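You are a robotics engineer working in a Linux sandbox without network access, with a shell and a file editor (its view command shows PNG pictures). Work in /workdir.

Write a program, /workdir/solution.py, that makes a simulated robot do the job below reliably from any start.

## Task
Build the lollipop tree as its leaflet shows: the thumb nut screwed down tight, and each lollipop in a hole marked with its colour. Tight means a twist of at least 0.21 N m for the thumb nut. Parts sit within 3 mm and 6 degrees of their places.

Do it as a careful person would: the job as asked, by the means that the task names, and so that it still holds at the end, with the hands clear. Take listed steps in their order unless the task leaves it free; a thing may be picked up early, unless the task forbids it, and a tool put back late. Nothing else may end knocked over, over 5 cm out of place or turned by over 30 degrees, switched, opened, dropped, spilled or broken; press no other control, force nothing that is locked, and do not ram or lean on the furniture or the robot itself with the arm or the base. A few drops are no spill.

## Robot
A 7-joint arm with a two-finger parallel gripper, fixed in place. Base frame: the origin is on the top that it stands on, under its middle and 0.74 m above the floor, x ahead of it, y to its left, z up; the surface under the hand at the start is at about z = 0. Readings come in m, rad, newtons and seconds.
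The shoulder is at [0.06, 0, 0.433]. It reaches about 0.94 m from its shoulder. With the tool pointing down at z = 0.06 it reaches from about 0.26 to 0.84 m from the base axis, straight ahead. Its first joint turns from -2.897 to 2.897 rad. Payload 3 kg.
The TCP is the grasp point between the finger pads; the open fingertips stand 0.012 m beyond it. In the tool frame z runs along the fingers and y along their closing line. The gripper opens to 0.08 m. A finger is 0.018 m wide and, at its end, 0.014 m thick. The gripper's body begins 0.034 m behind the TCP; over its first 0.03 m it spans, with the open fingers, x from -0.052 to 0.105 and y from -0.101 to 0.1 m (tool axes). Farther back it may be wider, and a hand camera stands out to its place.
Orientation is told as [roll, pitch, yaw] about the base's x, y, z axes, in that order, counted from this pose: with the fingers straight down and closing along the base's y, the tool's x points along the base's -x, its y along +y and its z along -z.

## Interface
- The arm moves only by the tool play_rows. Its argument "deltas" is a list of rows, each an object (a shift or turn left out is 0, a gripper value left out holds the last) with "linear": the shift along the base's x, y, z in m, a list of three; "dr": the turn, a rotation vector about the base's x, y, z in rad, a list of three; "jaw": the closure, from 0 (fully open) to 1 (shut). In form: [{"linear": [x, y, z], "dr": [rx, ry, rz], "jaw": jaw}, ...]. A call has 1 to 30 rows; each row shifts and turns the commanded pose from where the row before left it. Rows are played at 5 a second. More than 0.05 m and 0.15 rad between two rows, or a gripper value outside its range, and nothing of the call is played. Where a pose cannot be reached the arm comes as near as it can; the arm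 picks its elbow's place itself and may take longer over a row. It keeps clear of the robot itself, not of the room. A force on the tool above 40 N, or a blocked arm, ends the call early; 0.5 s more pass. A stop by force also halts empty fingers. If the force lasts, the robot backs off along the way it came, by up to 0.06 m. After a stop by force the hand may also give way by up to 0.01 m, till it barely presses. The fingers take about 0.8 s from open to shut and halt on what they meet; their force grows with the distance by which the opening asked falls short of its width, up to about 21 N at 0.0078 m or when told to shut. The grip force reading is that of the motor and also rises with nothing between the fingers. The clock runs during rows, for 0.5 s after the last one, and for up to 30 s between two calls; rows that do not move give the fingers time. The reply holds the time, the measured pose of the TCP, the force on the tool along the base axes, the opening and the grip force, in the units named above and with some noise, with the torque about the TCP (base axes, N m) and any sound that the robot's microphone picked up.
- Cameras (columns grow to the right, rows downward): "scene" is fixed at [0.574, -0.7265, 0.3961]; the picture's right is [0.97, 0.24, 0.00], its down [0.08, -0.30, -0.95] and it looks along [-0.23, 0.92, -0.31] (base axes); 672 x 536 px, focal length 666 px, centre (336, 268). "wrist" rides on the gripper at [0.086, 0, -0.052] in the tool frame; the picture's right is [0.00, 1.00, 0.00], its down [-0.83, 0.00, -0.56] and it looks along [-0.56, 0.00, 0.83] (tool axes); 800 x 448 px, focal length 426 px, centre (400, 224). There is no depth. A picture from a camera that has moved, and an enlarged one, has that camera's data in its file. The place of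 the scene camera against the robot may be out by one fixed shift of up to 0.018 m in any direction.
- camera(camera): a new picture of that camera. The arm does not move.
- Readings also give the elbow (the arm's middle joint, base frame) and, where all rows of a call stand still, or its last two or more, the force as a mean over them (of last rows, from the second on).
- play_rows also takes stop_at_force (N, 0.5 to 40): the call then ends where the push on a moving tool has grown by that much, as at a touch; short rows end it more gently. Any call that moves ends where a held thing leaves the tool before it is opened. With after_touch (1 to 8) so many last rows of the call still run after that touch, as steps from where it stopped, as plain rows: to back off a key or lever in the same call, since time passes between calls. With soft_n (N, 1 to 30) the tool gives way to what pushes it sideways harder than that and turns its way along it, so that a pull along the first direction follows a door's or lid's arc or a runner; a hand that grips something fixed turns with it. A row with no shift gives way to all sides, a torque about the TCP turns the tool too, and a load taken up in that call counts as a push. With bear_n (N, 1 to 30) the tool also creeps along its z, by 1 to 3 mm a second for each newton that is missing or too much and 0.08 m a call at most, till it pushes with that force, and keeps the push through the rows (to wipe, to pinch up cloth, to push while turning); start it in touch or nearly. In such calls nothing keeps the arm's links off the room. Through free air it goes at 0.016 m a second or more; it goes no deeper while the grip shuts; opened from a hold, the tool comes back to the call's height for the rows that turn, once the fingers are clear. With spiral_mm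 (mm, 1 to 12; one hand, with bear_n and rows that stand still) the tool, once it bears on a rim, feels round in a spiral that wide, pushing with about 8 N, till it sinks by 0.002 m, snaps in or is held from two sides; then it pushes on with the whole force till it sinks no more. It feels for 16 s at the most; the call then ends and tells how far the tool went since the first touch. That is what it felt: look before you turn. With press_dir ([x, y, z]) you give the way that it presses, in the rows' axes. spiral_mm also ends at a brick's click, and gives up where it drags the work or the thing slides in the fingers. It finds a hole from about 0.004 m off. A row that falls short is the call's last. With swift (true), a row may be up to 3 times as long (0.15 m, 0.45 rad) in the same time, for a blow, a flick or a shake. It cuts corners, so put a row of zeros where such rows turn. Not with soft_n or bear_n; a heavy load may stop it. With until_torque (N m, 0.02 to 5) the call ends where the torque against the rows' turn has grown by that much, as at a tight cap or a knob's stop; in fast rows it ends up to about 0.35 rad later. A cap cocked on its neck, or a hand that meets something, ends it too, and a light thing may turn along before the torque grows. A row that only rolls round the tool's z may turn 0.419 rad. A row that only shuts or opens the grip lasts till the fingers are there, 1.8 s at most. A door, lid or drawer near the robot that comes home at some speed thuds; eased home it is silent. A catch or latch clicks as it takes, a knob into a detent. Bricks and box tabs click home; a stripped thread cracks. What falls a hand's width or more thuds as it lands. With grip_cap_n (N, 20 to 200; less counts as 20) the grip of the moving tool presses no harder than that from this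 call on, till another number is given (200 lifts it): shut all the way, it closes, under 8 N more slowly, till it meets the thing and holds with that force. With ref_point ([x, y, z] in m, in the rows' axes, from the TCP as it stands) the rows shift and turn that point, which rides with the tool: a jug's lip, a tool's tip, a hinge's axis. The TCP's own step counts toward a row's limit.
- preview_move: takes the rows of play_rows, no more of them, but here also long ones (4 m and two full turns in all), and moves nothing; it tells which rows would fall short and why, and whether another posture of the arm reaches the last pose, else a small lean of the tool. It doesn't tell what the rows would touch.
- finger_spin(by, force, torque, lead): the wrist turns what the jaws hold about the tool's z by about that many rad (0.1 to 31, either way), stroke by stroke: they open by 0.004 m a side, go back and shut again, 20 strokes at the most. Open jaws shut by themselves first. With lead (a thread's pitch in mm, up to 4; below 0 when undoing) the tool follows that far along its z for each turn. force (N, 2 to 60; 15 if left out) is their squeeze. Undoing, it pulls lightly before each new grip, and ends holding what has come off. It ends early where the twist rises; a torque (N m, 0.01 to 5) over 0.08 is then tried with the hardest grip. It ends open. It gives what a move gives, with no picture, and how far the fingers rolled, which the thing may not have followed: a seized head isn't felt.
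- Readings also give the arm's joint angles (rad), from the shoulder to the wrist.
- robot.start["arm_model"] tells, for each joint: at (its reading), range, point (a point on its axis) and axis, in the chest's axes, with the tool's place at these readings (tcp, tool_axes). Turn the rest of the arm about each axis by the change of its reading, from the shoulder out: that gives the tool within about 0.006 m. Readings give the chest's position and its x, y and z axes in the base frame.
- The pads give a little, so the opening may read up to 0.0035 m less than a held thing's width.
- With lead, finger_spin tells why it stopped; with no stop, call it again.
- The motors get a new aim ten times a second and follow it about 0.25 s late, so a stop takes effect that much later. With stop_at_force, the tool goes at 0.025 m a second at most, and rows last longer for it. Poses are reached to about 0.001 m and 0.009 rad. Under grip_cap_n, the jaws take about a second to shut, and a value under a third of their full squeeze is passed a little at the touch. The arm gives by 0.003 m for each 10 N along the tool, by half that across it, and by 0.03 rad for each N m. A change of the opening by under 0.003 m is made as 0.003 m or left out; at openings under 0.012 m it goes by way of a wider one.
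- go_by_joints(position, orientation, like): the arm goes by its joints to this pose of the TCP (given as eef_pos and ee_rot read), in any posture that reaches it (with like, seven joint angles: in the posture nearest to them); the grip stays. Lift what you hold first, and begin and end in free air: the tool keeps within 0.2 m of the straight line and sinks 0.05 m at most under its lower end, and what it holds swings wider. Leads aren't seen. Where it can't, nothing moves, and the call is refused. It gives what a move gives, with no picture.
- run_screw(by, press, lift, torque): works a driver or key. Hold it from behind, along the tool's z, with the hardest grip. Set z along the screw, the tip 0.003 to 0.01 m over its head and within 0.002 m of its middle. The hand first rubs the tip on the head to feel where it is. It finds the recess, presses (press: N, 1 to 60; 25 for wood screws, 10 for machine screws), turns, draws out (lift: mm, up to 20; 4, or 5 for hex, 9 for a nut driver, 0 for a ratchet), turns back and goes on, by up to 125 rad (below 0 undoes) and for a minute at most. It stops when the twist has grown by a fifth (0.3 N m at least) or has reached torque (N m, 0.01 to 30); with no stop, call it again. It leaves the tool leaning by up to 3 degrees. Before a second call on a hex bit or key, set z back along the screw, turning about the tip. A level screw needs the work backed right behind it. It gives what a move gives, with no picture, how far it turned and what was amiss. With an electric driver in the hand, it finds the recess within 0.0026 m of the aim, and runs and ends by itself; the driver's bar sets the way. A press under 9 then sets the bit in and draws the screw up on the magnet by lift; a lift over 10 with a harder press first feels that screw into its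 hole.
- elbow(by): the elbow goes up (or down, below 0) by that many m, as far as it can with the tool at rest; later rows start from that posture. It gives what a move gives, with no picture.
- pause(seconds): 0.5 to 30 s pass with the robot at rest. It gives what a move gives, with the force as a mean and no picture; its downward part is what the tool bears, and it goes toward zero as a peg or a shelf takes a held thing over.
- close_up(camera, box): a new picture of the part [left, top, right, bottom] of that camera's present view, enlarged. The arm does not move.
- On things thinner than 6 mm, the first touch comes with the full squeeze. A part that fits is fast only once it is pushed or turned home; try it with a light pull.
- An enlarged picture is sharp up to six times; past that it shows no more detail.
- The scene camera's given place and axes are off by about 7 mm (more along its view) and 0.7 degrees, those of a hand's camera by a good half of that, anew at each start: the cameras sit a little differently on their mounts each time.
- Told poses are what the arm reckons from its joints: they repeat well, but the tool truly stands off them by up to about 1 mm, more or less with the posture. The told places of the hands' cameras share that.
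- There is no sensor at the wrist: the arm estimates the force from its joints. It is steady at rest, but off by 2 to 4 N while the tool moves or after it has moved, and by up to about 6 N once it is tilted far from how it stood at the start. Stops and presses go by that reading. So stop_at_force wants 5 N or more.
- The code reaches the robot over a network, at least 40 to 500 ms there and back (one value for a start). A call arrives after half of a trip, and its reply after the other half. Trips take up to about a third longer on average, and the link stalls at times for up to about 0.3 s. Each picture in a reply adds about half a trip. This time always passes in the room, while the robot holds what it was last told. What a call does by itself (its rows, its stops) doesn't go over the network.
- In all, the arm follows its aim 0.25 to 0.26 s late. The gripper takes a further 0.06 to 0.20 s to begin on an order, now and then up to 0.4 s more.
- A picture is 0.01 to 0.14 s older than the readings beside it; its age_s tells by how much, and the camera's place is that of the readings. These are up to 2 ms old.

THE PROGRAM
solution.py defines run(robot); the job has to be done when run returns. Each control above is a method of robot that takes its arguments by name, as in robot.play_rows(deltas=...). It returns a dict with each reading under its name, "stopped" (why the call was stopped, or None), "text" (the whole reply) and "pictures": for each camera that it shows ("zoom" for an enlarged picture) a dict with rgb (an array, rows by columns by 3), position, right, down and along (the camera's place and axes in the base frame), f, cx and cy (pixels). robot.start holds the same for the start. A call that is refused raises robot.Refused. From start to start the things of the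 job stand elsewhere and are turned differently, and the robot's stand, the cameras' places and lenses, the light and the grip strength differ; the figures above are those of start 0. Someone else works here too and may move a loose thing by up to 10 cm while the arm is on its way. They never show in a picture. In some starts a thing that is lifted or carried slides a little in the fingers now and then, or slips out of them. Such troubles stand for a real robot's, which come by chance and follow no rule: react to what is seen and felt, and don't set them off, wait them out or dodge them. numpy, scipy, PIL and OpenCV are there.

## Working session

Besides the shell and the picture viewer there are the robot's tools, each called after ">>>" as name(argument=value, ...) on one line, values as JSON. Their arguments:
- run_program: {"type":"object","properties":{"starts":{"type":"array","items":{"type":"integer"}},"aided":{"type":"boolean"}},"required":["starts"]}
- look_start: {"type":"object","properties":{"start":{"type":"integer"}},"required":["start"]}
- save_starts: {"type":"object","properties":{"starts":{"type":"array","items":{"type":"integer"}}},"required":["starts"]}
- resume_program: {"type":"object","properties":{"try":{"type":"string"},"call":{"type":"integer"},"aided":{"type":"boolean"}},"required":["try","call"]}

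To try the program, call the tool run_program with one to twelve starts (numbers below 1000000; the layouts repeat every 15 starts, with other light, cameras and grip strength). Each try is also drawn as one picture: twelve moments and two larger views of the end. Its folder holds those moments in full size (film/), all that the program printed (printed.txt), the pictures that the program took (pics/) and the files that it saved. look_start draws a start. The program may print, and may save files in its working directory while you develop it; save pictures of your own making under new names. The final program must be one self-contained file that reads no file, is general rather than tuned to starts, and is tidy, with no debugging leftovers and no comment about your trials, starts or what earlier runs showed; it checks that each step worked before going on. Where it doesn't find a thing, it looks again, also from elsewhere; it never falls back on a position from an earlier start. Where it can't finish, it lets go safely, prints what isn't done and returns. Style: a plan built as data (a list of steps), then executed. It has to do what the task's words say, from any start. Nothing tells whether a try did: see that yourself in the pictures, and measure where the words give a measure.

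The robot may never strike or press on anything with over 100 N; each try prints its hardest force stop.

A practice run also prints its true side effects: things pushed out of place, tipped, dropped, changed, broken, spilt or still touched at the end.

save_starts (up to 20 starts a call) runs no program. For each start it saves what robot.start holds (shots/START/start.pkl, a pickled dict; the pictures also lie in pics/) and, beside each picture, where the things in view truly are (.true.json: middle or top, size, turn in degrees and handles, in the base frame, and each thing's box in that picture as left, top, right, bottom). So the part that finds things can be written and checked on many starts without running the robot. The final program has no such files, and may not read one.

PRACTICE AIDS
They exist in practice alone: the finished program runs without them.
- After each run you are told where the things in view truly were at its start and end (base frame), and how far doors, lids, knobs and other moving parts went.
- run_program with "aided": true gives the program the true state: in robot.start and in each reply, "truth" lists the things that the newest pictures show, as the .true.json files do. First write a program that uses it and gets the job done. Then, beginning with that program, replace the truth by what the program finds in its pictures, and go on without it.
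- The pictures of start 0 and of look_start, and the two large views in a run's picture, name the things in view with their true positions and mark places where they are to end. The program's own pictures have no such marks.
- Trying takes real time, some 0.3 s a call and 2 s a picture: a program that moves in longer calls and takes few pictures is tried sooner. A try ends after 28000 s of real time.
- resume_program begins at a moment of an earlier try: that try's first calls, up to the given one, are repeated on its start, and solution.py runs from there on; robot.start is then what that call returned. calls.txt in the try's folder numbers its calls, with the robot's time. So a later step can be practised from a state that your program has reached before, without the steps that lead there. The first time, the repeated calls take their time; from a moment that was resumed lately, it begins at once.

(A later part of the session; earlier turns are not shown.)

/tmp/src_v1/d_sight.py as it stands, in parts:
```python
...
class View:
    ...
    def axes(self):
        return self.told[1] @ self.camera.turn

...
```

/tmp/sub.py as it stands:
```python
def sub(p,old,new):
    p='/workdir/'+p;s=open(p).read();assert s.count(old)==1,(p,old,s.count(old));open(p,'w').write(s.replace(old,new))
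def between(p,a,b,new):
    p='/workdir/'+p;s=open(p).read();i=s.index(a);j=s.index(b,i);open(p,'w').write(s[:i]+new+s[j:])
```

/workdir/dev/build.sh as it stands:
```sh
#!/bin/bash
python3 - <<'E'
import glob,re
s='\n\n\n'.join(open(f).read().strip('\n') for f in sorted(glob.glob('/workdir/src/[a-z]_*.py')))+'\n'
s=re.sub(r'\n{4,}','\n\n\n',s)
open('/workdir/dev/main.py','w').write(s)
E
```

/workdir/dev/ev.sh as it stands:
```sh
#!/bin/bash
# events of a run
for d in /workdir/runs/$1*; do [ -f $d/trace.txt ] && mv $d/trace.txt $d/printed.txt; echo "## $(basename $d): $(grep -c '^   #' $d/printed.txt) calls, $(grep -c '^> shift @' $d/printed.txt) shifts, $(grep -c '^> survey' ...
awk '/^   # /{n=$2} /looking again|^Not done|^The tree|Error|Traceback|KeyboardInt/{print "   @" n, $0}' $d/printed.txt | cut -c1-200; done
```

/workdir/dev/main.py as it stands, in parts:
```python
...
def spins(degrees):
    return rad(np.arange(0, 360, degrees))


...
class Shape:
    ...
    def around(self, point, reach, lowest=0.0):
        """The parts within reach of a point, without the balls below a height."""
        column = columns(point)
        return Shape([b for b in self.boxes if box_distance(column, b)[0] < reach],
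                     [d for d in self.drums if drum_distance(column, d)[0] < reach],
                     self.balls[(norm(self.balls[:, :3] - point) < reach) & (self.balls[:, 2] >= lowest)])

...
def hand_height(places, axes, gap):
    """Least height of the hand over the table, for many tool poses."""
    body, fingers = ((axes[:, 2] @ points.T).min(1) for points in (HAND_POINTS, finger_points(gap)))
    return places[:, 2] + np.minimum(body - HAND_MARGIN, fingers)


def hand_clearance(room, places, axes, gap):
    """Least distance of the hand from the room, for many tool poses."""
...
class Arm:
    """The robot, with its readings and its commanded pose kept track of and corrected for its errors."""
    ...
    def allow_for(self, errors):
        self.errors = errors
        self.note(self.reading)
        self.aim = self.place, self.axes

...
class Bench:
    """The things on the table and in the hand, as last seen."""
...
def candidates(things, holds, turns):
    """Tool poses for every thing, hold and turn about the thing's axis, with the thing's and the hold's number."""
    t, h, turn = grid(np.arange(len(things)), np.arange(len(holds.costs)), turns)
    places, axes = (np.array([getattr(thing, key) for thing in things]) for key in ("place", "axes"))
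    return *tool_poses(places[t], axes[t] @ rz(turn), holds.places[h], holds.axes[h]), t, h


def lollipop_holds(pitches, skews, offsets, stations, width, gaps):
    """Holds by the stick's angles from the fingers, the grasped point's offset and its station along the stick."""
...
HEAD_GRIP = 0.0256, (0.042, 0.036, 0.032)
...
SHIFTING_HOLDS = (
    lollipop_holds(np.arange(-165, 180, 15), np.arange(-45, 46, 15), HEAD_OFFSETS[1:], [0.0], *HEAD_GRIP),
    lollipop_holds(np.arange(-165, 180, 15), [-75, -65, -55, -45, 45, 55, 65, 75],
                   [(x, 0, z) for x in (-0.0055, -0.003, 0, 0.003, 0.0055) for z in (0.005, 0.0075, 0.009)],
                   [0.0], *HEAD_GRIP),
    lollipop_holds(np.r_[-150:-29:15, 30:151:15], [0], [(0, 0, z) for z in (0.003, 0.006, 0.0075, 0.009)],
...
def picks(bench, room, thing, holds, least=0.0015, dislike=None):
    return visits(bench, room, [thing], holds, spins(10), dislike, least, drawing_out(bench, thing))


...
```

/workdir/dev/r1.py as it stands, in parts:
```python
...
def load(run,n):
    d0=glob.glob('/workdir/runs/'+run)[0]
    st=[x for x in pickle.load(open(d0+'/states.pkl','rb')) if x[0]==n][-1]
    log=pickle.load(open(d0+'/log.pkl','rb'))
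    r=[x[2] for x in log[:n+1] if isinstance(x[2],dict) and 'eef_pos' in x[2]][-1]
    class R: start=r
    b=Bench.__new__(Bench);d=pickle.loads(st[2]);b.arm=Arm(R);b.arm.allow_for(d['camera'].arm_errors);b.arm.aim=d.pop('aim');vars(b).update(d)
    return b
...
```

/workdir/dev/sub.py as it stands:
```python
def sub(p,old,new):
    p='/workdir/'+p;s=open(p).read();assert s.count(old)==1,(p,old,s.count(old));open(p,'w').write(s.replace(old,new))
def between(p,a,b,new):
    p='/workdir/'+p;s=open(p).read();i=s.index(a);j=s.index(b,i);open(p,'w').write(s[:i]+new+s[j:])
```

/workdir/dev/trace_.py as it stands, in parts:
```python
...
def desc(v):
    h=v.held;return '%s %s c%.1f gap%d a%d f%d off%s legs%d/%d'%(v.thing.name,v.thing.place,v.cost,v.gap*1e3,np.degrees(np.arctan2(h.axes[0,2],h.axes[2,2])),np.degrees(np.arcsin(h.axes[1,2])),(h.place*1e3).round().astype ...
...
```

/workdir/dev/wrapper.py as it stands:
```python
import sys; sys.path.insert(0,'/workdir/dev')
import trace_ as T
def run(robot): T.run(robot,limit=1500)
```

```bash
cd /workdir/runs; for d in *_start*; do s=${d##*start}; if [ $((s%15)) = 12 ]; then f=$d/printed.txt; [ -f $d/trace.txt ] && f=$d/trace.txt; echo "## $d"; grep -h "looking again\|^Not done\|^The tree" $f | cut -c1-150; grep -h "^> \(shift\|take\) @.*yellow \[ 0.4[45].* -0.3[67]" $f | cut -c1-150; fi; done; cat ../src/j_steps.py
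```

```text
## 012_start12
## 026_start57
room round the foot: the yellow lollipop is not where it was; looking again
the large tier on the post: the hand was stopped on its way out; looking again
The tree is built.
> shift @182 yellow [ 0.4477 -0.3702  0.0129] c5.7 gap32 a44 f55 off[5 0 9] legs1/1
> take @182 yellow [ 0.4477 -0.3702  0.0129] c5.7 gap32 a44 f55 off[5 0 9] legs1/1
## 039_start72
## 040_start87
the large tier on the post: the hand was stopped on its way out; looking again
green lollipop 4 in its hole: the green lollipop is not where it was; looking again
The tree is built.
> shift @153 yellow [ 0.4493 -0.3712  0.0129] c5.1 gap32 a59 f55 off[6 0 5] legs1/1
> take @153 yellow [ 0.4493 -0.3712  0.0129] c5.1 gap32 a59 f55 off[6 0 5] legs1/1
## 042_start102
yellow lollipop 4 in its hole: the yellow lollipop is not where it was; looking again
The tree is built.
> shift @151 yellow [ 0.4493 -0.3706  0.0129] c5.2 gap32 a59 f55 off[6 0 8] legs1/1
> take @151 yellow [ 0.4493 -0.3706  0.0129] c5.2 gap32 a59 f55 off[6 0 8] legs1/1
## 055_start162
the foot within reach: the foot is not where it was; looking again
room round the foot: the yellow lollipop is not where it was; looking again
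room round the foot: the hand met something on its way in; looking again
The tree is built.
## 059_start162
## 063_start177
room round the foot: the hand met something on its way in; looking again
room round the foot: the hand met something on its way in; looking again
room round the foot: there is no way to take the yellow lollipop; looking again
room round the foot: there is no way to take the yellow lollipop; looking again
The tree is built.
## 064_start162
room round the foot: the hand met something on its way in; looking again
room round the foot: there is no way to take the yellow lollipop; looking again
> shift @161 yellow [ 0.4487 -0.3706  0.0129] c5.4 gap32 a59 f55 off[5 0 9] legs1/1
> take @161 yellow [ 0.4487 -0.3706  0.0129] c5.4 gap32 a59 f55 off[5 0 9] legs1/1
## 064_start177
room round the foot: the hand met something on its way in; looking again
room round the foot: there is no way to take the yellow lollipop; looking again
> shift @157 yellow [ 0.4486 -0.371   0.0129] c5.4 gap32 a59 f54 off[6 0 9] legs1/1
> take @157 yellow [ 0.4486 -0.371   0.0129] c5.4 gap32 a59 f54 off[6 0 9] legs1/1


# ---------------------------------------------------------------- the steps

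STROKE, SEATING_TWIST = 2.6, 0.15
TIGHTENING_TWISTS = 0.3, 0.35, 0.35
PROVING_TWISTS = 0.3, 0.3, 0.26, 0.26, 0.23, 0.23  # the lower ones are for when something slips at the higher
ROCKING = 0.0095, -0.006, 0.0095, -0.006, 0.0
HOLE_CAPTURE = 0.0013  # how far off a hole's middle a tip still slips in


def rock(bench, lollipop, way):
    """Rocks the head of a standing lollipop to and fro along a way, between open fingers."""
    arm, facing = bench.arm, replace(lollipop, axes=rz(bearing(way)) @ DOWN)
    offers = fittings(bench, bench.room(lollipop), [facing], ROCKING_HOLD, rad([90, -90]))
    visit = need(first(offers), "reach the lollipop")
    arm.grip(visit.gap)
    bench.travel(visit.empty.q)
    come_in(bench, visit.empty, visit.place, visit.axes)
    arm.move(visit.place + np.outer(ROCKING, unit(way)), step=0.0032)
    withdraw(bench)
    bench.known = False


def empty_block(bench):
    """Draws a lollipop out of its block; if it is jammed at the edge of its hole, rocks it loose instead."""
    lollipop, block = first(bench.in_blocks().items())
    views = bench.look_closely(lollipop, lollipop.place + 0.04 * lollipop.stick, 0.06)
    seen, way = find_stance(need(views, "look at the block"), lollipop, block)
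    lollipop.place, lollipop.axes = seen.place, seen.axes
    if norm(way) > 0.002:
        return rock(bench, lollipop, way)
    make_room_for(bench, [lollipop])


def measure_post(bench):
    """Looks down on the post for its exact place and the heading of its flats."""
    foot = bench.find("foot")
    distance, azimuth, tilt, roll = grid([0.15, 0.19, 0.25], spins(45), rad([0, 6, 12]), spins(20))
    distance, azimuth, tilt, roll = (a[(tilt > 0) | (azimuth == 0)] for a in (distance, azimuth, tilt, roll))
    view = bench.look_at(foot.place + POST_SHOULDER * UP, distance, azimuth, tilt, roll, 8 * distance + 8 * tilt)
    seen = bench.look_again(foot, view, reaches=WIDE)
    post = find_post(bench.zoom(view, seen.world(circle(0.016, POST_SHOULDER))), seen)
    foot.place, foot.axes, bench.post_measured = post.place, post.axes, True


def slide_foot(bench, site):
    """Moves the foot by its post, just clear of the table."""
    arm, foot, lift = bench.arm, bench.find("foot"), 0.008 * UP
    room = bench.room(foot)
    for visit in visits(bench, room, [foot.taken_as(Post)], POST_HOLDS, spins(90)):
        place, axes = tool_poses(site.place, site.axes, visit.held.place, visit.held.axes)
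        above = settle(visit.empty.q, place + visit.empty.shifts[-1], axes)
        path = None if above is None else track(above, [place], axes)
        if path is not None and clearance(room, path, visit.gap).min() > 0.01:
            take(bench, replace(visit, thing=foot, loaded=replace(visit.loaded, shifts=np.array([0 * lift, lift]))))
            arm.move(place + lift, axes, step=0.012)
            arm.move(arm.aim[0] - 1.2 * lift, stop_at_force=8)
            foot, bench.post_measured = bench.held.moved(arm.place, arm.axes), False
            return let_go(bench, visit, Foot("foot", at_height(foot.place, 0), rz(foot.yaw)))
    raise NoWay("there is no way to slide the foot")


def clear_site(bench):
    """Shifts a part from beside the foot, as long as there is one that the tree would keep the hand from."""
    parts = crowding(bench)
    if parts:
        return make_room_for(bench, parts)
    bench.cleared_at = bench.find("foot").place


def place_foot(bench):
    """Slides the foot to where the hand can reach all the holes, unless it stands so."""
    measure_post(bench)
    site = better_site(bench)
    if site:
        return slide_foot(bench, site)
    bench.handy_at = bench.find("foot").place


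def foot_stayed(bench, place):
    """Whether the foot still stands at the place, or has been built on."""
    built_on = bench.screwed_down or any(map(bench.on_post, bench.named("large tier")))
    return built_on or (place is not None and any(norm(foot.place - place) < 0.01 for foot in bench.named("foot")))


def measure_held_tier(bench):
    view = bench.picture()
    tier = fit(bench.held.moved(*view.hand), [view], ANYHOW, WIDE, (0.002, 0.04))
    if not confirmed(tier, [view]):
        raise Trouble(f"the {tier.name} is askew in the fingers")
    bench.held = fit(tier.taken_as(WholeTier), [view], ANYHOW, FINE, (0.001, 0.02)).taken_as(Tier).seen_from(*view.hand)


def feel_for_post(bench):
    bench.arm.play([{}] * 5, bear_n=10, spiral_mm=4, press_dir=[0, 0, -1])


def lower_tier(bench, visit, seat):
    """Threads the held tier on the post and lowers it to its seat."""
    measure_held_tier(bench)
    place, axes = tool_poses(seat.place, seat.axes, bench.held.place, bench.held.axes)
    come_in(bench, visit.loaded, place, axes, short=STUD_TOP + 0.006 - seat.place[2])
    for attempt in range(4):
        above = press_down(bench, place, 0.004, 10)
        if above < 0.003:
            break
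        if attempt % 2:
            feel_for_post(bench)
    if abs(above) > 0.004:
        raise Trouble(f"the {seat.name} did not slide down to its seat")


def mount_tier(bench, name):
    if not bench.post_measured and not bench.mounted("large tier") and not bench.on_post(bench.find(name)):
        measure_post(bench)
    tier, foot = bench.find(name), bench.find("foot")
    seat = Tier(name, at_height(foot.place, tier.kind.seat), foot.axes)
    pick = pick_for_post(bench, tier, seat, spins(90),
                         lambda places, axes, _: 0.6 * np.abs(wrap(bearing(axes[..., 2]) - tier.yaw, np.pi / 2)))
    if pick is None:
        return make_room_for(bench, [tier])
    take(bench, pick)
    with trying(bench, pick):
        measure_held_tier(bench)
        visit = carry(bench, fittings(bench, bench.room(), [seat], bench.holds.only(bench.held), spins(90)))
        with trying(bench, visit):
            lower_tier(bench, visit, seat)
    let_go(bench, visit, seat)
    bench.follow_tree(seat, bench.picture())


def wound_wrist(places, axes, _):
    """How much a hand that points down is disliked for a last joint that is not wound back for a stroke."""
    wrist = bearing(places - SHOULDER) - bearing(-axes[..., 0])
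    return 3 * np.maximum(0, np.abs(wrap(wrist - (JOINT_LOW[6] + JOINT_HIGH[6] - STROKE) / 2)) - 0.4)


def set_nut_on_stud(bench, pick, seat):
    take(bench, pick)
    visit = carry(bench, fittings(bench, bench.room(), [seat], bench.holds.only(bench.held), spins(10), wound_wrist))
    axis = bench.follow_tree(bench.find("small tier"), bench.picture()).place
    place, axes = tool_poses(at_height(axis, NUT_SEAT), seat.axes, bench.held.place, bench.held.axes)
    come_in(bench, visit.loaded, place, axes, short=STUD_TOP + 0.006 - NUT_SEAT)
    if press_down(bench, place, 0.002, 6) > THREAD_LENGTH + 0.003:
        feel_for_post(bench)
    offset = bench.arm.place - place
    if abs(offset[2] - THREAD_LENGTH) > 0.003 or norm(offset[:2]) > 0.0025:
        raise Trouble("the nut did not settle on the stud")
    bench.held = None
    bench.things.append(replace(seat, place=at_height(axis, NUT_SEAT)))
    return visit


def twist_nut(arm, wound_back, by, force, torque):
    """Turns the nut in strokes from a pose of the hand, and returns the reason why the turning stopped, if any."""
    wound = (turn_between(arm.aim[1], wound_back)[2] + 0.8) % (2 * np.pi) - 0.8
    for axes in (rz(-wound / 2) @ wound_back, wound_back):
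        arm.move(arm.aim[0], axes)
    try:
        reply = arm.call("finger_spin", by=by, force=force, torque=torque, lead=THREAD_PITCH_MM)
    finally:
        arm.aim = arm.place, arm.axes
        arm.grip(nut_holds().gaps[1])
    if reply["finger_gap"] < EMPTY_GAP:
        raise Trouble("the nut is not between the fingers")
    return reply["stopped"] or ""


def spin_nut(bench):
    """Runs the nut down, tightens it with the hardest grip, and tells whether it then withstands a twist."""
    twist = partial(twist_nut, bench.arm, bench.arm.aim[1])
    seated = any("torque" in twist(6 * STROKE, 15, SEATING_TWIST) for _ in range(6))
    for torque in TIGHTENING_TWISTS:
        if not twist(STROKE / 2, 60, torque):  # a stroke that ends with no stop has slipped
            break
    tight = any("torque" in twist(STROKE / 2, 60, torque) for torque in PROVING_TWISTS)
    bench.way_out = bench.arm.place + np.array([0 * UP, 0.06 * UP])
    withdraw(bench)
    return seated and tight


def check_nut_seated(bench):
    """Finds the tree under the hand, which may have turned with the nut, and measures the nut's height."""
    view, tier, nut = bench.picture(), bench.find("large tier"), bench.find("nut")
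    guesses = [Tier(tier.name, at_height(bench.arm.place, tier.kind.seat), rz(tier.yaw - turn))
               for turn in rad(np.arange(0, 90, 3))]
    bench.move_tree(tier, max(guesses, key=lambda guess: support(guess, view, reach=0.004)[0]))
    for name in TIERS:
        bench.follow_tree(bench.find(name), view)
    nut.place = at_height(nut.place, NUT_SEAT)
    if bench.look_again(nut, view, (2,), WIDE).place[2] > NUT_SEAT + 0.0025:
        raise Trouble("the nut did not come down to its seat")


def screw_nut(bench):
    nut = bench.find("nut")
    seat = Nut("nut", at_height(bench.find("foot").place, NUT_SEAT), np.eye(3))
    if bench.on_post(nut):
        visit = need(first(picks(bench, bench.room(nut), nut, nut_holds(), dislike=wound_wrist)), "reach the nut")
        approach(bench, visit)
    elif pick := nut.upright and pick_for_post(bench, nut, seat, spins(10)):
        visit = set_nut_on_stud(bench, pick, seat)
    else:
        return make_room_for(bench, [nut])
    with trying(bench, visit):
        tight = spin_nut(bench)
    check_nut_seated(bench)
    bench.screwed_down, bench.nut_tight = True, tight


def hover_over_hole(bench, colour):
    """Holds the lollipop upright with its tip just over a free hole, and returns the visit and a picture from there."""
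    for _ in range(3):
        withdraw(bench)
        visit = carry(bench, plantings(bench, standing_in(bench, colour), bench.holds.only(bench.held)))
        with trying(bench, visit):
            views = [bench.picture()]
            come_in(bench, visit.loaded, visit.place, visit.axes, short=HOLE_DEPTH + 0.01)
        views.append(bench.picture())
        bench.held = find_held_lollipop(views, visit.held)
        if norm(bench.held.stick - visit.held.stick) < 0.06 and norm(bench.held.place - visit.held.place) < 0.003:
            break
    return visit, views[-1]


def put_tip_in(bench, hole):
    """Lowers the stick into the hole and tells whether it went in; after a miss, tries the likeliest spot left."""
    arm = bench.arm

    def tip():
        return bench.held.moved(arm.place, arm.axes).tip

    along, across = grid(np.arange(-0.008, 0.0081, 0.0004), np.arange(-0.004, 0.0041, 0.0004))
    sight = arm.axes @ (bench.held.tip - bench.camera.seat)
    spots = hole + np.column_stack([along, across, 0 * along]) @ rz(bearing(sight)).T
    odds = (1 + (along / 0.003) ** 2 + (across / 0.0014) ** 2) ** -2
    caught = np.exp(-(norm(spots[:, None] - spots) / HOLE_CAPTURE) ** 4)
    for _ in range(10):
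        spot = spots[(caught @ odds).argmax()]
        for height in (0.007, 0.005, 0.0035):
            if arm.move(arm.aim[0] + spot + height * UP - tip(), step=0.004):
                return False
            if norm((spot - tip())[:2]) < 0.0005:
                break
        if press_down(bench, arm.place + (hole - tip() - HOLE_DEPTH)[2] * UP, 0.0015, 10) < HOLE_DEPTH / 2:
            return True
        odds = odds * (1 - 0.85 * caught[norm(spots - tip()).argmin()])
        arm.move(arm.aim[0] + 0.008 * UP)
    return False


def stand_in_hole(bench, colour):
    """Puts the held lollipop into a free hole of its colour, and returns the visit and the hole."""
    for _ in range(2):
        visit, view = hover_over_hole(bench, colour)
        tier, k = min(bench.holes(colour), key=lambda hole: norm(hole[0].holes()[hole[1]][1] - visit.thing.tip))
        hole = bench.follow_tree(tier, view).holes()[k][1]
        if put_tip_in(bench, hole):
            return visit, hole
        bench.setbacks.append(visit)
    raise Trouble(f"the {bench.held.title} did not find its hole")


def plant_lollipop(bench, colour):
    if not bench.loose(colour) or not standing_in(bench, colour):
        raise Trouble(f"no {colour} lollipop or no hole for it was found")
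    pick = pick_for_planting(bench, colour)
    if pick is None:
        return make_room_for(bench, bench.loose(colour))
    take(bench, pick)
    with trying(bench, pick):
        bench.held = find_held_lollipop([bench.picture()], bench.held)
        visit, hole = stand_in_hole(bench, colour)
    lollipop = standing(colour, hole)
    let_go(bench, visit, lollipop)
    bench.look_again(lollipop.taken_as(WrappedHead), bench.picture(), FREE, WIDE)


def planted_enough(bench, colour, count):
    return sum(map(bool, bench.planted(colour))) >= count


# ---------------------------------------------------------------- the plan

@dataclass(frozen=True)
class Step:
    goal: str
    act: Callable
    done: Callable
    vital: bool = True  # whether the later steps depend on it
    patience: int = 18  # each try uses up one, and a trouble two more


MOST_KNOCKS = 2
PLAN = [
    Step("the parts found", take_stock, lambda bench: bench.known, patience=60),
    Step("the lollipops out of the blocks", empty_block, lambda bench: not bench.in_blocks(), vital=False),
    Step("room round the foot", clear_site, lambda bench: foot_stayed(bench, bench.cleared_at), vital=False),
    Step("the foot within reach", place_foot, lambda bench: foot_stayed(bench, bench.handy_at), vital=False,
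         patience=9),
    *(Step(f"the {name} on the post", partial(mount_tier, name=name), partial(Bench.mounted, name=name))
      for name in TIERS),
    Step("the thumb nut screwed down", screw_nut, lambda bench: bench.screwed_down, patience=30),
    Step("the thumb nut tight", screw_nut, lambda bench: bench.nut_tight, vital=False, patience=4),
    *(Step(f"{colour} lollipop {count} in its hole", partial(plant_lollipop, colour=colour),
           partial(planted_enough, colour=colour, count=count), vital=False)
      for colour in LOLLIPOP_COLOURS for count in (1, 2, 3, 4)),
    Step("the tree looked over", take_stock, lambda bench: bench.checked),
]


def next_step(bench, spent):
    """The first step that is not done and is still worth a try, or None."""
    for step in PLAN:
        if not step.done(bench):
            if spent[step] < step.patience:
                return step
            if step.vital:
                return None
    return None


def run(robot):
    bench, spent = Bench(robot), Counter()
    while bench.arm.knocks < MOST_KNOCKS and (step := next_step(bench, spent)):
        spent[step] += 1
        bench.checked = False
        try:
            step.act(bench)
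        except (Trouble, ValueError, IndexError, cv2.error) as trouble:  # a fit can fail on too poor a picture
            print(f"{step.goal}: {trouble}; looking again")
            spent[step] += 2
            bench.known = False
    with suppress(Trouble):
        abandon(bench)
    undone = [step.goal for step in PLAN if not step.done(bench)]
    print("Not done: " + "; ".join(undone) if undone else "The tree is built.")
```

```bash
cd /workdir/dev; cat > k1.py <<'E'
import pickle,sys,time
sys.path.insert(0,'.')
from main import *
import main as M
from trace_ import desc
np.set_printoptions(precision=4,suppress=True,linewidth=200)
def bench_at(d,n):
    log=pickle.load(open(f'/workdir/runs/{d}/log.pkl','rb'))
    sts=pickle.load(open(f'/workdir/runs/{d}/states.pkl','rb'))
    st=[s for s in sts if s[0]<=n][-1];dd=pickle.loads(st[2])
    class R: start=[r for _,_,r in log[:st[0]+1] if isinstance(r,dict) and 'eef_pos' in r][-1]
    b=Bench.__new__(Bench);b.arm=Arm(R);b.arm.allow_for(dd['camera'].arm_errors);b.arm.aim=dd.pop('aim');vars(b).update(dd);return b
if __name__=='__main__':
    b=bench_at('064_start177',157)
    L=[t for t in b.things if t.name=='yellow' and abs(t.place[1]+0.371)<0.01][0]
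    room=b.room(L)
    fams=list(SHIFTING_HOLDS)+[lollipop_holds(np.r_[-150:-29:15, 30:151:15], [0], [(0, 0, z) for z in (0.003, 0.006, 0.0075, 0.009)],[0.074,0.077], 0.003, (0.022, 0.013,0.009)),
       lollipop_holds(np.r_[-150:-29:15, 30:151:15], [0], [(0, 0, z) for z in (0.003, 0.006, 0.0075, 0.009)],[0.04,0.05,0.06,0.068,0.074], 0.003, (0.022, 0.013,0.009)),
       lollipop_holds(np.r_[-150:-29:15, 30:151:15], [0], [(0, 0, z) for z in (0.003, 0.006, 0.0075, 0.009)],[0.074], 0.003, (0.022, 0.013))]
    for h in fams:
        P,A,t,k=candidates([L],h,spins(10));ok=hand_height(P,A,h.gaps[-1])>0.0003
        c=hand_clearance(room,P[ok],A[ok],h.gaps[-1]);print(len(h.costs),ok.sum(),np.sort(c)[::-1][:8])
        for least in (0.0015,-0.0005):
            print('  ',least,[desc(v) for v in islice(picks(b,room,L,h,least),2)])
E
python3 k1.py
```

```text
243 310 [-0.0065 -0.0066 -0.0069 -0.0071 -0.0074 -0.0077 -0.0078 -0.0078]
   0.0015 []
   -0.0005 []
500 1128 [ 0.0001  0.0001  0.     -0.0007 -0.0007 -0.0007 -0.0007 -0.0008]
   0.0015 []
   -0.0005 ['yellow [ 0.4486 -0.371   0.0129] c5.4 gap32 a59 f54 off[6 0 9] legs1/1', 'yellow [ 0.4486 -0.371   0.0129] c5.7 gap32 a-59 f-54 off[-5  0  9] legs1/1']
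133 28 [-0.0028 -0.0028 -0.0029 -0.0029 -0.0029 -0.0029 -0.0029 -0.0029]
   0.0015 []
   -0.0005 []
42 0 []
   0.0015 []
   -0.0005 []
154 36 [-0.0011 -0.0011 -0.0017 -0.0017 -0.0017 -0.0017 -0.0019 -0.0019]
   0.0015 []
   -0.0005 []
21 0 []
   0.0015 []
   -0.0005 []
```

```bash
cd /workdir/dev; cat > k2.py <<'E'
from k1 import *
b=bench_at('064_start177',157)
L=[t for t in b.things if t.name=='yellow' and abs(t.place[1]+0.371)<0.01][0]
room=b.room(L)
def test(h,turns=spins(5),room=room):
    t0=time.time();P,A,t,k=candidates([L],h,turns);ok=hand_height(P,A,h.gaps[-1])>0.0003
    P,A,k=P[ok],A[ok],k[ok]
    c=hand_clearance(room.around(L.place,0.25),P,A,h.gaps[-1]);o=np.argsort(-c)[:6]
    print(len(h.costs),ok.sum(),'%.1fs'%(time.time()-t0))
    for j in o:
        a=h.axes[k[j]];print('   %.4f'%c[j],'pitch %.0f skew %.0f'%(np.degrees(np.arctan2(a[0,2],a[2,2])),np.degrees(np.arcsin(a[1,2]))),h.places[k[j]],A[j][:,2])
offs=[(x, 0, z) for x in (-0.0055, -0.003, 0, 0.003, 0.0055) for z in (0.005, 0.0075, 0.009)]
test(lollipop_holds(np.arange(-170, 181, 10),np.r_[-75:-44:5,45:76:5],offs,[0.0],*HEAD_GRIP))
test(lollipop_holds(np.arange(-175, 181, 5),np.r_[-75:-44:5,45:76:5],[(x, 0, z) for x in (-0.0055, 0.0055) for z in (0.0075,0.009,)],[0.0],*HEAD_GRIP))
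test(lollipop_holds(np.arange(-165, 180, 15),np.r_[-75:-44:5,45:76:5],offs,[0.0],0.0256,(0.03,)))
test(lollipop_holds(np.arange(-165, 180, 15),np.r_[-75:-44:5,45:76:5],offs,[0.0],*HEAD_GRIP),spins(10))
test(lollipop_holds(np.arange(-165, 180, 15),[-75, -65, -55, -45, 45, 55, 65, 75],offs,[0.0],*HEAD_GRIP),spins(5))
E
python3 k2.py
```

```text
1364 6208 0.4s
   0.0031 pitch 10 skew -65 [-0.0055  0.      0.009 ] [ 0.2922  0.3048 -0.9065]
   0.0028 pitch 10 skew -65 [-0.0055  0.      0.009 ] [ 0.3659  0.3095 -0.8777]
   0.0024 pitch 50 skew 60 [0.0055 0.     0.009 ] [-0.1015  0.1954 -0.9755]
   0.0024 pitch -50 skew -60 [-0.0055  0.      0.009 ] [-0.1015  0.1954 -0.9755]
   0.0023 pitch 10 skew -65 [-0.003  0.     0.009] [ 0.2922  0.3048 -0.9065]
   0.0020 pitch -40 skew -60 [-0.0055  0.      0.009 ] [-0.2563  0.2615 -0.9305]
1008 5674 0.3s
   0.0031 pitch 10 skew -65 [-0.0055  0.      0.009 ] [ 0.2922  0.3048 -0.9065]
   0.0028 pitch 10 skew -65 [-0.0055  0.      0.009 ] [ 0.3659  0.3095 -0.8777]
   0.0024 pitch 50 skew 60 [0.0055 0.     0.009 ] [-0.1015  0.1954 -0.9755]
   0.0024 pitch -50 skew -60 [-0.0055  0.      0.009 ] [-0.1015  0.1954 -0.9755]
   0.0023 pitch -55 skew -60 [-0.0055  0.      0.009 ] [-0.0226  0.1599 -0.9869]
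   0.0023 pitch 55 skew 60 [0.0055 0.     0.009 ] [-0.0226  0.1599 -0.9869]
792 3694 0.2s
   0.0024 pitch -60 skew -60 [-0.0055  0.      0.009 ] [-0.0279  0.1221 -0.9921]
   0.0024 pitch 60 skew 60 [0.0055 0.     0.009 ] [-0.0279  0.1221 -0.9921]
   0.0021 pitch 60 skew 60 [0.0055 0.     0.009 ] [ 0.0565  0.1233 -0.9908]
   0.0021 pitch -60 skew -60 [-0.0055  0.      0.009 ] [ 0.0565  0.1233 -0.9908]
   0.0017 pitch -60 skew -60 [-0.0055  0.      0.009 ] [-0.1122  0.1218 -0.9862]
   0.0017 pitch 60 skew 60 [0.0055 0.     0.009 ] [-0.1122  0.1218 -0.9862]
874 2024 0.1s
   0.0022 pitch 45 skew 60 [0.0055 0.     0.009 ] [-0.1796  0.2293 -0.9566]
   0.0022 pitch -45 skew -60 [-0.0055  0.      0.009 ] [-0.1796  0.2293 -0.9566]
   0.0020 pitch 60 skew 60 [0.0055 0.     0.009 ] [ 0.0565  0.1233 -0.9908]
   0.0020 pitch -60 skew -60 [-0.0055  0.      0.009 ] [ 0.0565  0.1233 -0.9908]
   0.0013 pitch -60 skew -60 [-0.0055  0.      0.009 ] [-0.1122  0.1218 -0.9862]
   0.0013 pitch 60 skew 60 [0.0055 0.     0.009 ] [-0.1122  0.1218 -0.9862]
500 2276 0.1s
   0.0003 pitch 0 skew 65 [0.0055 0.     0.009 ] [ 0.2308  0.3084 -0.9228]
   0.0003 pitch 0 skew -65 [-0.0055  0.      0.009 ] [ 0.2308  0.3084 -0.9228]
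   0.0001 pitch -60 skew -55 [-0.0055  0.      0.009 ] [-0.0072  0.1601 -0.9871]
   0.0001 pitch 60 skew 55 [0.0055 0.     0.009 ] [-0.0072  0.1601 -0.9871]
   0.0001 pitch 60 skew 55 [0.0055 0.     0.0075] [-0.0072  0.1601 -0.9871]
   0.0001 pitch -60 skew -55 [-0.0055  0.      0.0075] [-0.0072  0.1601 -0.9871]
```

```bash
cd /workdir/dev; python3 - <<'E'
from sub import *
sub('src/h_plan.py','[-75, -65, -55, -45, 45, 55, 65, 75],','np.r_[-75:-44:5, 45:76:5],')
E
./build.sh; python3 k1.py | sed -n 4,6p; cd ..; sed 's/limit=1500/limit=200/' dev/wrapper.py > solution.py
```

```text
874 2024 [0.0022 0.0022 0.002  0.002  0.0013 0.0013 0.0012 0.0012]
   0.0015 ['yellow [ 0.4486 -0.371   0.0129] c4.9 gap32 a45 f59 off[6 0 9] legs1/1', 'yellow [ 0.4486 -0.371   0.0129] c5.3 gap32 a-45 f-59 off[-5  0  9] legs1/1']
   -0.0005 ['yellow [ 0.4486 -0.371   0.0129] c4.6 gap32 a59 f59 off[5 0 5] legs1/1', 'yellow [ 0.4486 -0.371   0.0129] c5.0 gap32 a-59 f-59 off[-5  0  5] legs1/1']
```

>>> run_program(starts=[177,162,57,87], aided=true)

```text
start 177: the program ran to its end; ended at 383 s after 200 calls; force stops 0; side effects: none; picture: runs/065_start177/film.png
truly, at the start (base frame, m): lollipop tree foot middle [0.292, -0.161, 0.079], turned -95.0 degrees; large tier middle [0.247, 0.035, 0.03], turned -94.0 degrees; small tier middle [0.112, -0.295, 0.025], turned 31.0 degrees; red lollipop middle [0.188, -0.542, 0.008], turned -92.0 degrees; yellow lollipop middle [0.491, 0.063, 0.008], turned 152.0 degrees; red lollipop middle [0.27, -0.307, 0.008], turned -31.0 degrees; yellow lollipop middle [0.491, -0.314, 0.008], turned -29.0 degrees; red lollipop middle [0.452, -0.083, 0.008], turned 144.0 degrees; yellow lollipop middle [0.425, -0.288,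 0.008], turned -105.0 degrees; red lollipop middle [0.486, -0.184, 0.008], turned -66.0 degrees; yellow lollipop middle [0.449, -0.337, 0.008], turned 29.0 degrees; green lollipop middle [0.169, -0.431, 0.008], turned -165.0 degrees; green lollipop middle [0.477, -0.13, 0.008], turned 19.0 degrees; green lollipop middle [0.41, -0.179, 0.008], turned 37.0 degrees; green lollipop middle [0.383, 0.217, 0.009], turned -142.0 degrees; thumb nut middle [0.482, -0.472, 0.013], turned -169.0 degrees
truly, at the end (base frame, m): lollipop tree foot middle [0.368, -0.223, 0.079], turned -95.0 degrees; large tier middle [0.247, 0.035, 0.03], turned -94.0 degrees; small tier middle [0.112, -0.295, 0.025], turned 31.0 degrees; red lollipop middle [0.188, -0.542, 0.008], turned -92.0 degrees; yellow lollipop middle [0.491, 0.063, 0.008], turned 152.0 degrees; red lollipop middle [0.27, -0.307, 0.008], turned -31.0 degrees; yellow lollipop middle [0.27, -0.456, 0.009], turned 103.0 degrees; red lollipop middle [0.268, 0.246, 0.008], turned 119.0 degrees; yellow lollipop middle [0.192, -0.604, 0.008], turned -117.0 degrees; red lollipop middle [0.068, -0.476, 0.008], turned 180.0 degrees; yellow lollipop middle [0.197, -0.354, 0.009], turned 75.0 degrees; green lollipop middle [0.169, -0.431, 0.008], turned -165.0 degrees; green lollipop middle [0.292, -0.629, 0.008], turned -92.0 degrees; green lollipop middle [0.383, 0.217, 0.009], turned -142.0 degrees; thumb nut middle [0.482, -0.472, 0.013], turned -169.0 degrees; lollipop tree leaflet middle [0.623, -0.174, 0.133], turned -90.0 degrees
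KeyboardInterrupt: call limit

start 162: the program ran to its end; ended at 444 s after 200 calls; force stops 0; side effects: none; picture: runs/065_start162/film.png
truly, at the start (base frame, m): lollipop tree foot middle [0.292, -0.161, 0.079], turned -95.0 degrees; large tier middle [0.247, 0.035, 0.03], turned -94.0 degrees; small tier middle [0.112, -0.295, 0.025], turned 31.0 degrees; red lollipop middle [0.188, -0.542, 0.008], turned -92.0 degrees; yellow lollipop middle [0.491, 0.063, 0.008], turned 152.0 degrees; red lollipop middle [0.27, -0.307, 0.008], turned -31.0 degrees; yellow lollipop middle [0.491, -0.314, 0.008], turned -29.0 degrees; red lollipop middle [0.452, -0.083, 0.008], turned 144.0 degrees; yellow lollipop middle [0.425, -0.288, 0.008], turned -105.0 degrees; red lollipop middle [0.486, -0.184, 0.008], turned -66.0 degrees; yellow lollipop middle [0.449, -0.337, 0.008], turned 29.0 degrees; green lollipop middle [0.169, -0.431, 0.008], turned -165.0 degrees; green lollipop middle [0.477, -0.13, 0.008], turned 19.0 degrees; green lollipop middle [0.41, -0.179, 0.008], turned 37.0 degrees; green lollipop middle [0.383, 0.217, 0.009], turned -142.0 degrees; thumb nut middle [0.482, -0.472, 0.013], turned -169.0 degrees
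truly, at the end (base frame, m): lollipop tree foot middle [0.363, -0.204, 0.079], turned -103.0 degrees; large tier middle [0.247, 0.035, 0.03], turned -94.0 degrees; small tier middle [0.112, -0.295, 0.025], turned 31.0 degrees; red lollipop middle [0.188, -0.542, 0.008], turned -92.0 degrees; red lollipop middle [0.27, -0.307, 0.008], turned -31.0 degrees; yellow lollipop middle [0.196, -0.634, 0.009], turned -80.0 degrees; red lollipop middle [0.268, 0.245, 0.009], turned 120.0 degrees; yellow lollipop middle [0.268, -0.454, 0.009], turned 91.0 degrees; red lollipop middle [0.066, -0.476, 0.009], turned -176.0 degrees; yellow lollipop middle [0.2, -0.347, 0.009], turned 122.0 degrees; green lollipop middle [0.169, -0.431, 0.008], turned -165.0 degrees; green lollipop middle [0.291, -0.631, 0.008], turned -97.0 degrees; green lollipop middle [0.383, 0.217, 0.009], turned -142.0 degrees; thumb nut middle [0.482, -0.472, 0.013], turned -169.0 degrees; wide lollipop block middle [0.375, -0.42, 0.014], turned -90.0 degrees
KeyboardInterrupt: call limit

start 57: the program ran to its end; ended at 455 s after 200 calls; force stops 0; side effects: none; picture: runs/065_start57/film.png
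truly, at the start (base frame, m): lollipop tree foot middle [0.292, -0.161, 0.079], turned -95.0 degrees; large tier middle [0.247, 0.035, 0.03], turned -94.0 degrees; small tier middle [0.112, -0.295, 0.025], turned 31.0 degrees; red lollipop middle [0.188, -0.542, 0.008], turned -92.0 degrees; yellow lollipop middle [0.491, 0.063, 0.008], turned 152.0 degrees; red lollipop middle [0.27, -0.307, 0.008], turned -31.0 degrees; yellow lollipop middle [0.491, -0.314, 0.008], turned -29.0 degrees; red lollipop middle [0.452, -0.083, 0.008], turned 144.0 degrees; yellow lollipop middle [0.425, -0.288, 0.008], turned -105.0 degrees; red lollipop middle [0.486, -0.184, 0.008], turned -66.0 degrees; yellow lollipop middle [0.449, -0.337, 0.008], turned 29.0 degrees; green lollipop middle [0.169, -0.431, 0.008], turned -165.0 degrees; green lollipop middle [0.477, -0.13, 0.008], turned 19.0 degrees; green lollipop middle [0.41, -0.179, 0.008], turned 37.0 degrees; green lollipop middle [0.383, 0.217, 0.009], turned -142.0 degrees; thumb nut middle [0.482, -0.472, 0.013], turned -169.0 degrees
truly, at the end (base frame, m): lollipop tree foot middle [0.375, -0.217, 0.079], turned -97.0 degrees; large tier middle [0.247, 0.035, 0.03], turned -94.0 degrees; small tier middle [0.112, -0.295, 0.025], turned 31.0 degrees; red lollipop middle [0.188, -0.542, 0.008], turned -92.0 degrees; red lollipop middle [0.27, -0.307, 0.008], turned -31.0 degrees; yellow lollipop middle [0.197, -0.633, 0.009], turned -77.0 degrees; red lollipop middle [0.267, 0.244, 0.008], turned 119.0 degrees; yellow lollipop middle [0.268, -0.48, 0.008], turned 122.0 degrees; red lollipop middle [0.072, -0.476, 0.008], turned 174.0 degrees; yellow lollipop middle [0.243, -0.403, 0.008], turned -60.0 degrees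; green lollipop middle [0.169, -0.431, 0.008], turned -165.0 degrees; green lollipop middle [0.293, -0.632, 0.008], turned -95.0 degrees; green lollipop middle [0.383, 0.217, 0.009], turned -142.0 degrees; thumb nut middle [0.482, -0.472, 0.013], turned -169.0 degrees; wide lollipop block middle [0.375, -0.42, 0.014], turned -90.0 degrees
KeyboardInterrupt: call limit

start 87: the program ran to its end; ended at 454 s after 200 calls; force stops 0; side effects: none; picture: runs/065_start87/film.png
truly, at the start (base frame, m): lollipop tree foot middle [0.292, -0.161, 0.079], turned -95.0 degrees; large tier middle [0.247, 0.035, 0.03], turned -94.0 degrees; small tier middle [0.112, -0.295, 0.025], turned 31.0 degrees; red lollipop middle [0.188, -0.542, 0.008], turned -92.0 degrees; yellow lollipop middle [0.491, 0.063, 0.008], turned 152.0 degrees; red lollipop middle [0.27, -0.307, 0.008], turned -31.0 degrees; yellow lollipop middle [0.491, -0.314, 0.008], turned -29.0 degrees; red lollipop middle [0.452, -0.083, 0.008], turned 144.0 degrees; yellow lollipop middle [0.425, -0.288, 0.008], turned -105.0 degrees; red lollipop middle [0.486, -0.184, 0.008], turned -66.0 degrees; yellow lollipop middle [0.449, -0.337, 0.008], turned 29.0 degrees; green lollipop middle [0.169, -0.431, 0.008], turned -165.0 degrees; green lollipop middle [0.477, -0.13, 0.008], turned 19.0 degrees; green lollipop middle [0.41, -0.179, 0.008], turned 37.0 degrees; green lollipop middle [0.383, 0.217, 0.009], turned -142.0 degrees; thumb nut middle [0.482, -0.472, 0.013], turned -169.0 degrees
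truly, at the end (base frame, m): lollipop tree foot middle [0.368, -0.222, 0.079], turned -95.0 degrees; large tier middle [0.247, 0.035, 0.03], turned -94.0 degrees; small tier middle [0.112, -0.295, 0.025], turned 31.0 degrees; red lollipop middle [0.188, -0.542, 0.008], turned -92.0 degrees; yellow lollipop middle [0.491, 0.063, 0.008], turned 152.0 degrees; red lollipop middle [0.27, -0.307, 0.008], turned -31.0 degrees; yellow lollipop middle [0.244, -0.411, 0.009], turned 67.0 degrees; red lollipop middle [0.268, 0.244, 0.008], turned 121.0 degrees; yellow lollipop middle [0.268, -0.48, 0.008], turned 122.0 degrees; red lollipop middle [0.081, -0.472, 0.008], turned 46.0 degrees; yellow lollipop middle [0.194, -0.602, 0.008], turned -60.0 degrees; green lollipop middle [0.169, -0.431, 0.008], turned -165.0 degrees; green lollipop middle [0.292, -0.629, 0.008], turned -93.0 degrees; green lollipop middle [0.383, 0.217, 0.009], turned -142.0 degrees; thumb nut middle [0.482, -0.472, 0.013], turned -169.0 degrees; lollipop tree leaflet middle [0.623, -0.174, 0.133], turned -90.0 degrees
KeyboardInterrupt: call limit
```

```bash
cd /workdir; cp dev/main.py solution.py; dev/ev.sh 065; for d in runs/065*; do echo $d; grep -h "^> take @.*yellow \[ 0.4[45].* -0.3[67]" -A14 $d/printed.txt | cut -c1-200; done
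```

```text
## 065_start162: 200 calls, 7 shifts, 2 surveys, 0 misses
   @133 room round the foot: the yellow lollipop is not where it was; looking again
   @200 room round the foot: the yellow lollipop is not where it was; looking again
   @200 Traceback (most recent call last):
   @200     if s.n>s.limit: raise KeyboardInterrupt('call limit')
   @200 KeyboardInterrupt: call limit
## 065_start177: 200 calls, 7 shifts, 2 surveys, 0 misses
   @170 room round the foot: the yellow lollipop is not where it was; looking again
   @200 Traceback (most recent call last):
   @200     if s.n>s.limit: raise KeyboardInterrupt('call limit')
   @200 KeyboardInterrupt: call limit
## 065_start57: 200 calls, 7 shifts, 2 surveys, 0 misses
   @132 room round the foot: the yellow lollipop is not where it was; looking again
   @200 Traceback (most recent call last):
   @200     if s.n>s.limit: raise KeyboardInterrupt('call limit')
   @200 KeyboardInterrupt: call limit
## 065_start87: 200 calls, 7 shifts, 2 surveys, 0 misses
   @62 room round the foot: the red lollipop is not where it was; looking again
   @200 Traceback (most recent call last):
   @200     if s.n>s.limit: raise KeyboardInterrupt('call limit')
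   @200 KeyboardInterrupt: call limit
runs/065_start162
> take @188 yellow [ 0.4489 -0.3707  0.0129] c4.9 gap32 a59 f59 off[5 0 9] legs1/1
> approach @188 yellow [ 0.4489 -0.3707  0.0129] c4.9 gap32 a59 f59 off[5 0 9] legs1/1
   # 189 play_rows {'rows': 1, 'jaw': 0.6} t423 [ 0.2353 -0.5087  0.0867] F [ 0.  -0.5  0. ] g 0.0317 
   # 190 go_by_joints {} t425 [ 0.4495 -0.3829  0.0915] F [-0.9 -1.6  0.7] g 0.0317 
   # 191 camera
> look_again @191 yellow [ 0.4489 -0.3707  0.0129]>[-0.01   0.991 -0.13 ]
< look_again yellow [ 0.4494 -0.3713  0.0129]>[-0.022  0.991 -0.13 ] 0.1s
   # 192 play_rows {'stop_at_force': 8, 'rows': 3} t429 [ 0.4536 -0.375   0.0229] F [ 0.1 -2.1 -0.5] g 0.0317 
< approach yellow [ 0.4494 -0.3713  0.0129]>[-0.022  0.991 -0.13 ] 0.1s
   # 193 play_rows {'rows': 1, 'jaw': 1.0} t430 [ 0.4536 -0.3748  0.0226] F [ 0.2 -1.4 -0.3] g 0.0244 
   # 194 play_rows {'rows': 5} t432 [ 0.4536 -0.3749  0.103 ] F [-0.1 -0.2 -1.1] g 0.0244 
> put_down @194
   # 195 go_by_joints {} t435 [ 0.2193 -0.5171  0.2312] F [-0.5 -0.4 -0.1] g 0.0244 
   # 196 go_by_joints {} t437 [ 0.1546 -0.3849  0.1008] F [ 0.1 -1.2 -0.5] g 0.0244 
   # 197 play_rows {'stop_at_force': 8, 'rows': 4} t441 [ 0.1545 -0.3852  0.0224] F [-0.3 -0.7  0.5] g 0.0244 
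runs/065_start177
> take @159 yellow [ 0.4482 -0.3716  0.0129] c4.9 gap32 a59 f59 off[6 0 9] legs1/1
> approach @159 yellow [ 0.4482 -0.3716  0.0129] c4.9 gap32 a59 f59 off[6 0 9] legs1/1
   # 160 play_rows {'rows': 1, 'jaw': 0.6} t319 [ 0.2539 -0.6037  0.0854] F [-2.   0.3 -1.7] g 0.0318 
   # 161 go_by_joints {} t321 [ 0.4483 -0.3831  0.0903] F [ 0.8  1.  -2.2] g 0.0318 
   # 162 camera
> look_again @162 yellow [ 0.4482 -0.3716  0.0129]>[-0.009  0.992 -0.13 ]
< look_again yellow [ 0.4491 -0.3719  0.0129]>[-0.024  0.991 -0.13 ] 0.0s
   # 163 play_rows {'stop_at_force': 8, 'rows': 3} t324 [ 0.4536 -0.3751  0.0228] F [ 0.8  0.7 -1.6] g 0.0318 
< approach yellow [ 0.4491 -0.3719  0.0129]>[-0.024  0.991 -0.13 ] 0.1s
   # 164 play_rows {'rows': 1, 'jaw': 1.0} t326 [ 0.4536 -0.3751  0.0229] F [ 0.9  1.2 -1.2] g 0.0248 
   # 165 play_rows {'rows': 5} t327 [ 0.4527 -0.3744  0.1018] F [ 0.5  0.7 -1. ] g 0.0244 
> put_down @165
   # 166 go_by_joints {} t330 [ 0.1535 -0.3859  0.1014] F [ 0.   1.2 -1.3] g 0.0248 
   # 167 play_rows {'stop_at_force': 8, 'rows': 4} t334 [ 0.1538 -0.3855  0.0221] F [ 1.   0.4 -1.8] g 0.0244 
> let_go @167 yellow [ 0.1576 -0.3792  0.0139] c11.0 gap42 a59 f60 off[ 6  0 10] legs1/1 yellow [ 0.1576 -0.3792  0.0129]>[ 0.991  0.    -0.137]
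runs/065_start57
> take @190 yellow [ 0.4486 -0.3708  0.0129] c4.9 gap32 a59 f60 off[5 0 9] legs1/1
> approach @190 yellow [ 0.4486 -0.3708  0.0129] c4.9 gap32 a59 f60 off[5 0 9] legs1/1
   # 191 play_rows {'rows': 1, 'jaw': 0.6} t434 [ 0.236  -0.5334  0.0857] F [ 0.4 -1.3 -1.6] g 0.0316 
   # 192 go_by_joints {} t436 [ 0.4495 -0.3817  0.0914] F [-1.4 -1.2  0.2] g 0.0316 
   # 193 camera
> look_again @193 yellow [ 0.4486 -0.3708  0.0129]>[-0.005  0.991 -0.13 ]
< look_again yellow [ 0.4488 -0.3713  0.0129]>[-0.016  0.991 -0.13 ] 0.0s
   # 194 play_rows {'stop_at_force': 8, 'rows': 3} t440 [ 0.4533 -0.3737  0.0223] F [-0.4 -1.2  2.1] g 0.0316 
< approach yellow [ 0.4488 -0.3713  0.0129]>[-0.016  0.991 -0.13 ] 0.1s
   # 195 play_rows {'rows': 1, 'jaw': 1.0} t441 [ 0.4532 -0.3736  0.0222] F [-0.8 -0.9  1.7] g 0.0245 
   # 196 play_rows {'rows': 5} t443 [ 0.4528 -0.3736  0.1021] F [-1.  -0.3 -0.3] g 0.0245 
> put_down @196
   # 197 go_by_joints {} t447 [ 0.207  -0.4085  0.1024] F [-0.9 -0.9 -0.2] g 0.0245 
   # 198 play_rows {'stop_at_force': 8, 'rows': 4} t452 [ 0.206  -0.4088  0.0229] F [-0.5 -0.5  0.7] g 0.0245 
> let_go @198 yellow [ 0.2088 -0.405   0.0139] c10.3 gap42 a59 f59 off[5 0 9] legs1/1 yellow [ 0.2088 -0.405   0.0129]>[ 0.991  0.    -0.137]
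runs/065_start87
> take @187 yellow [ 0.4493 -0.3713  0.0129] c4.8 gap32 a45 f59 off[6 0 9] legs1/1
> approach @187 yellow [ 0.4493 -0.3713  0.0129] c4.8 gap32 a45 f59 off[6 0 9] legs1/1
   # 188 play_rows {'rows': 1, 'jaw': 0.6} t429 [ 0.238  -0.5332  0.0858] F [1.6 1.6 2.3] g 0.0316 
   # 189 go_by_joints {} t432 [ 0.4681 -0.3911  0.0865] F [ 1.9 -0.8  1.5] g 0.0316 
   # 190 camera
> look_again @190 yellow [ 0.4493 -0.3713  0.0129]>[-0.005  0.99  -0.143]
< look_again yellow [ 0.4493 -0.3715  0.0129]>[-0.016  0.99  -0.143] 0.0s
   # 191 play_rows {'stop_at_force': 8, 'rows': 3} t437 [ 0.4556 -0.3757  0.0209] F [ 1.4 -0.3  5. ] g 0.0316 
< approach yellow [ 0.4493 -0.3715  0.0129]>[-0.016  0.99  -0.143] 0.1s
   # 192 play_rows {'rows': 1, 'jaw': 1.0} t438 [ 0.4557 -0.3753  0.0205] F [0.7 0.5 3.6] g 0.0244 
   # 193 play_rows {'rows': 5} t440 [ 0.4558 -0.3755  0.1006] F [-0.1 -0.1  0.2] g 0.0244 
> put_down @193
   # 194 go_by_joints {} t443 [ 0.1537 -0.611   0.0994] F [1.  0.8 2.3] g 0.0244 
   # 195 play_rows {'stop_at_force': 8, 'rows': 4} t447 [ 0.1547 -0.6104  0.0214] F [0.7 0.3 1.5] g 0.0244 
> let_go @195 yellow [ 0.1588 -0.6044  0.0139] c10.6 gap42 a44 f59 off[5 0 9] legs1/1 yellow [ 0.1588 -0.6044  0.0129]>[ 0.991  0.    -0.137]
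```

```bash
cd /workdir; cmp dev/main.py solution.py && cp solution.py dev/good_066.py; awk 'length>120' solution.py; grep -n "open(\|import \|/workdir" solution.py
```

```text
2:from collections import Counter
3:from contextlib import contextmanager, suppress
4:from dataclasses import dataclass, field, replace
5:from functools import lru_cache, partial
6:from itertools import islice, pairwise, product
7:from typing import Callable
9:import cv2
10:import numpy as np
11:from scipy.spatial.transform import Rotation
```

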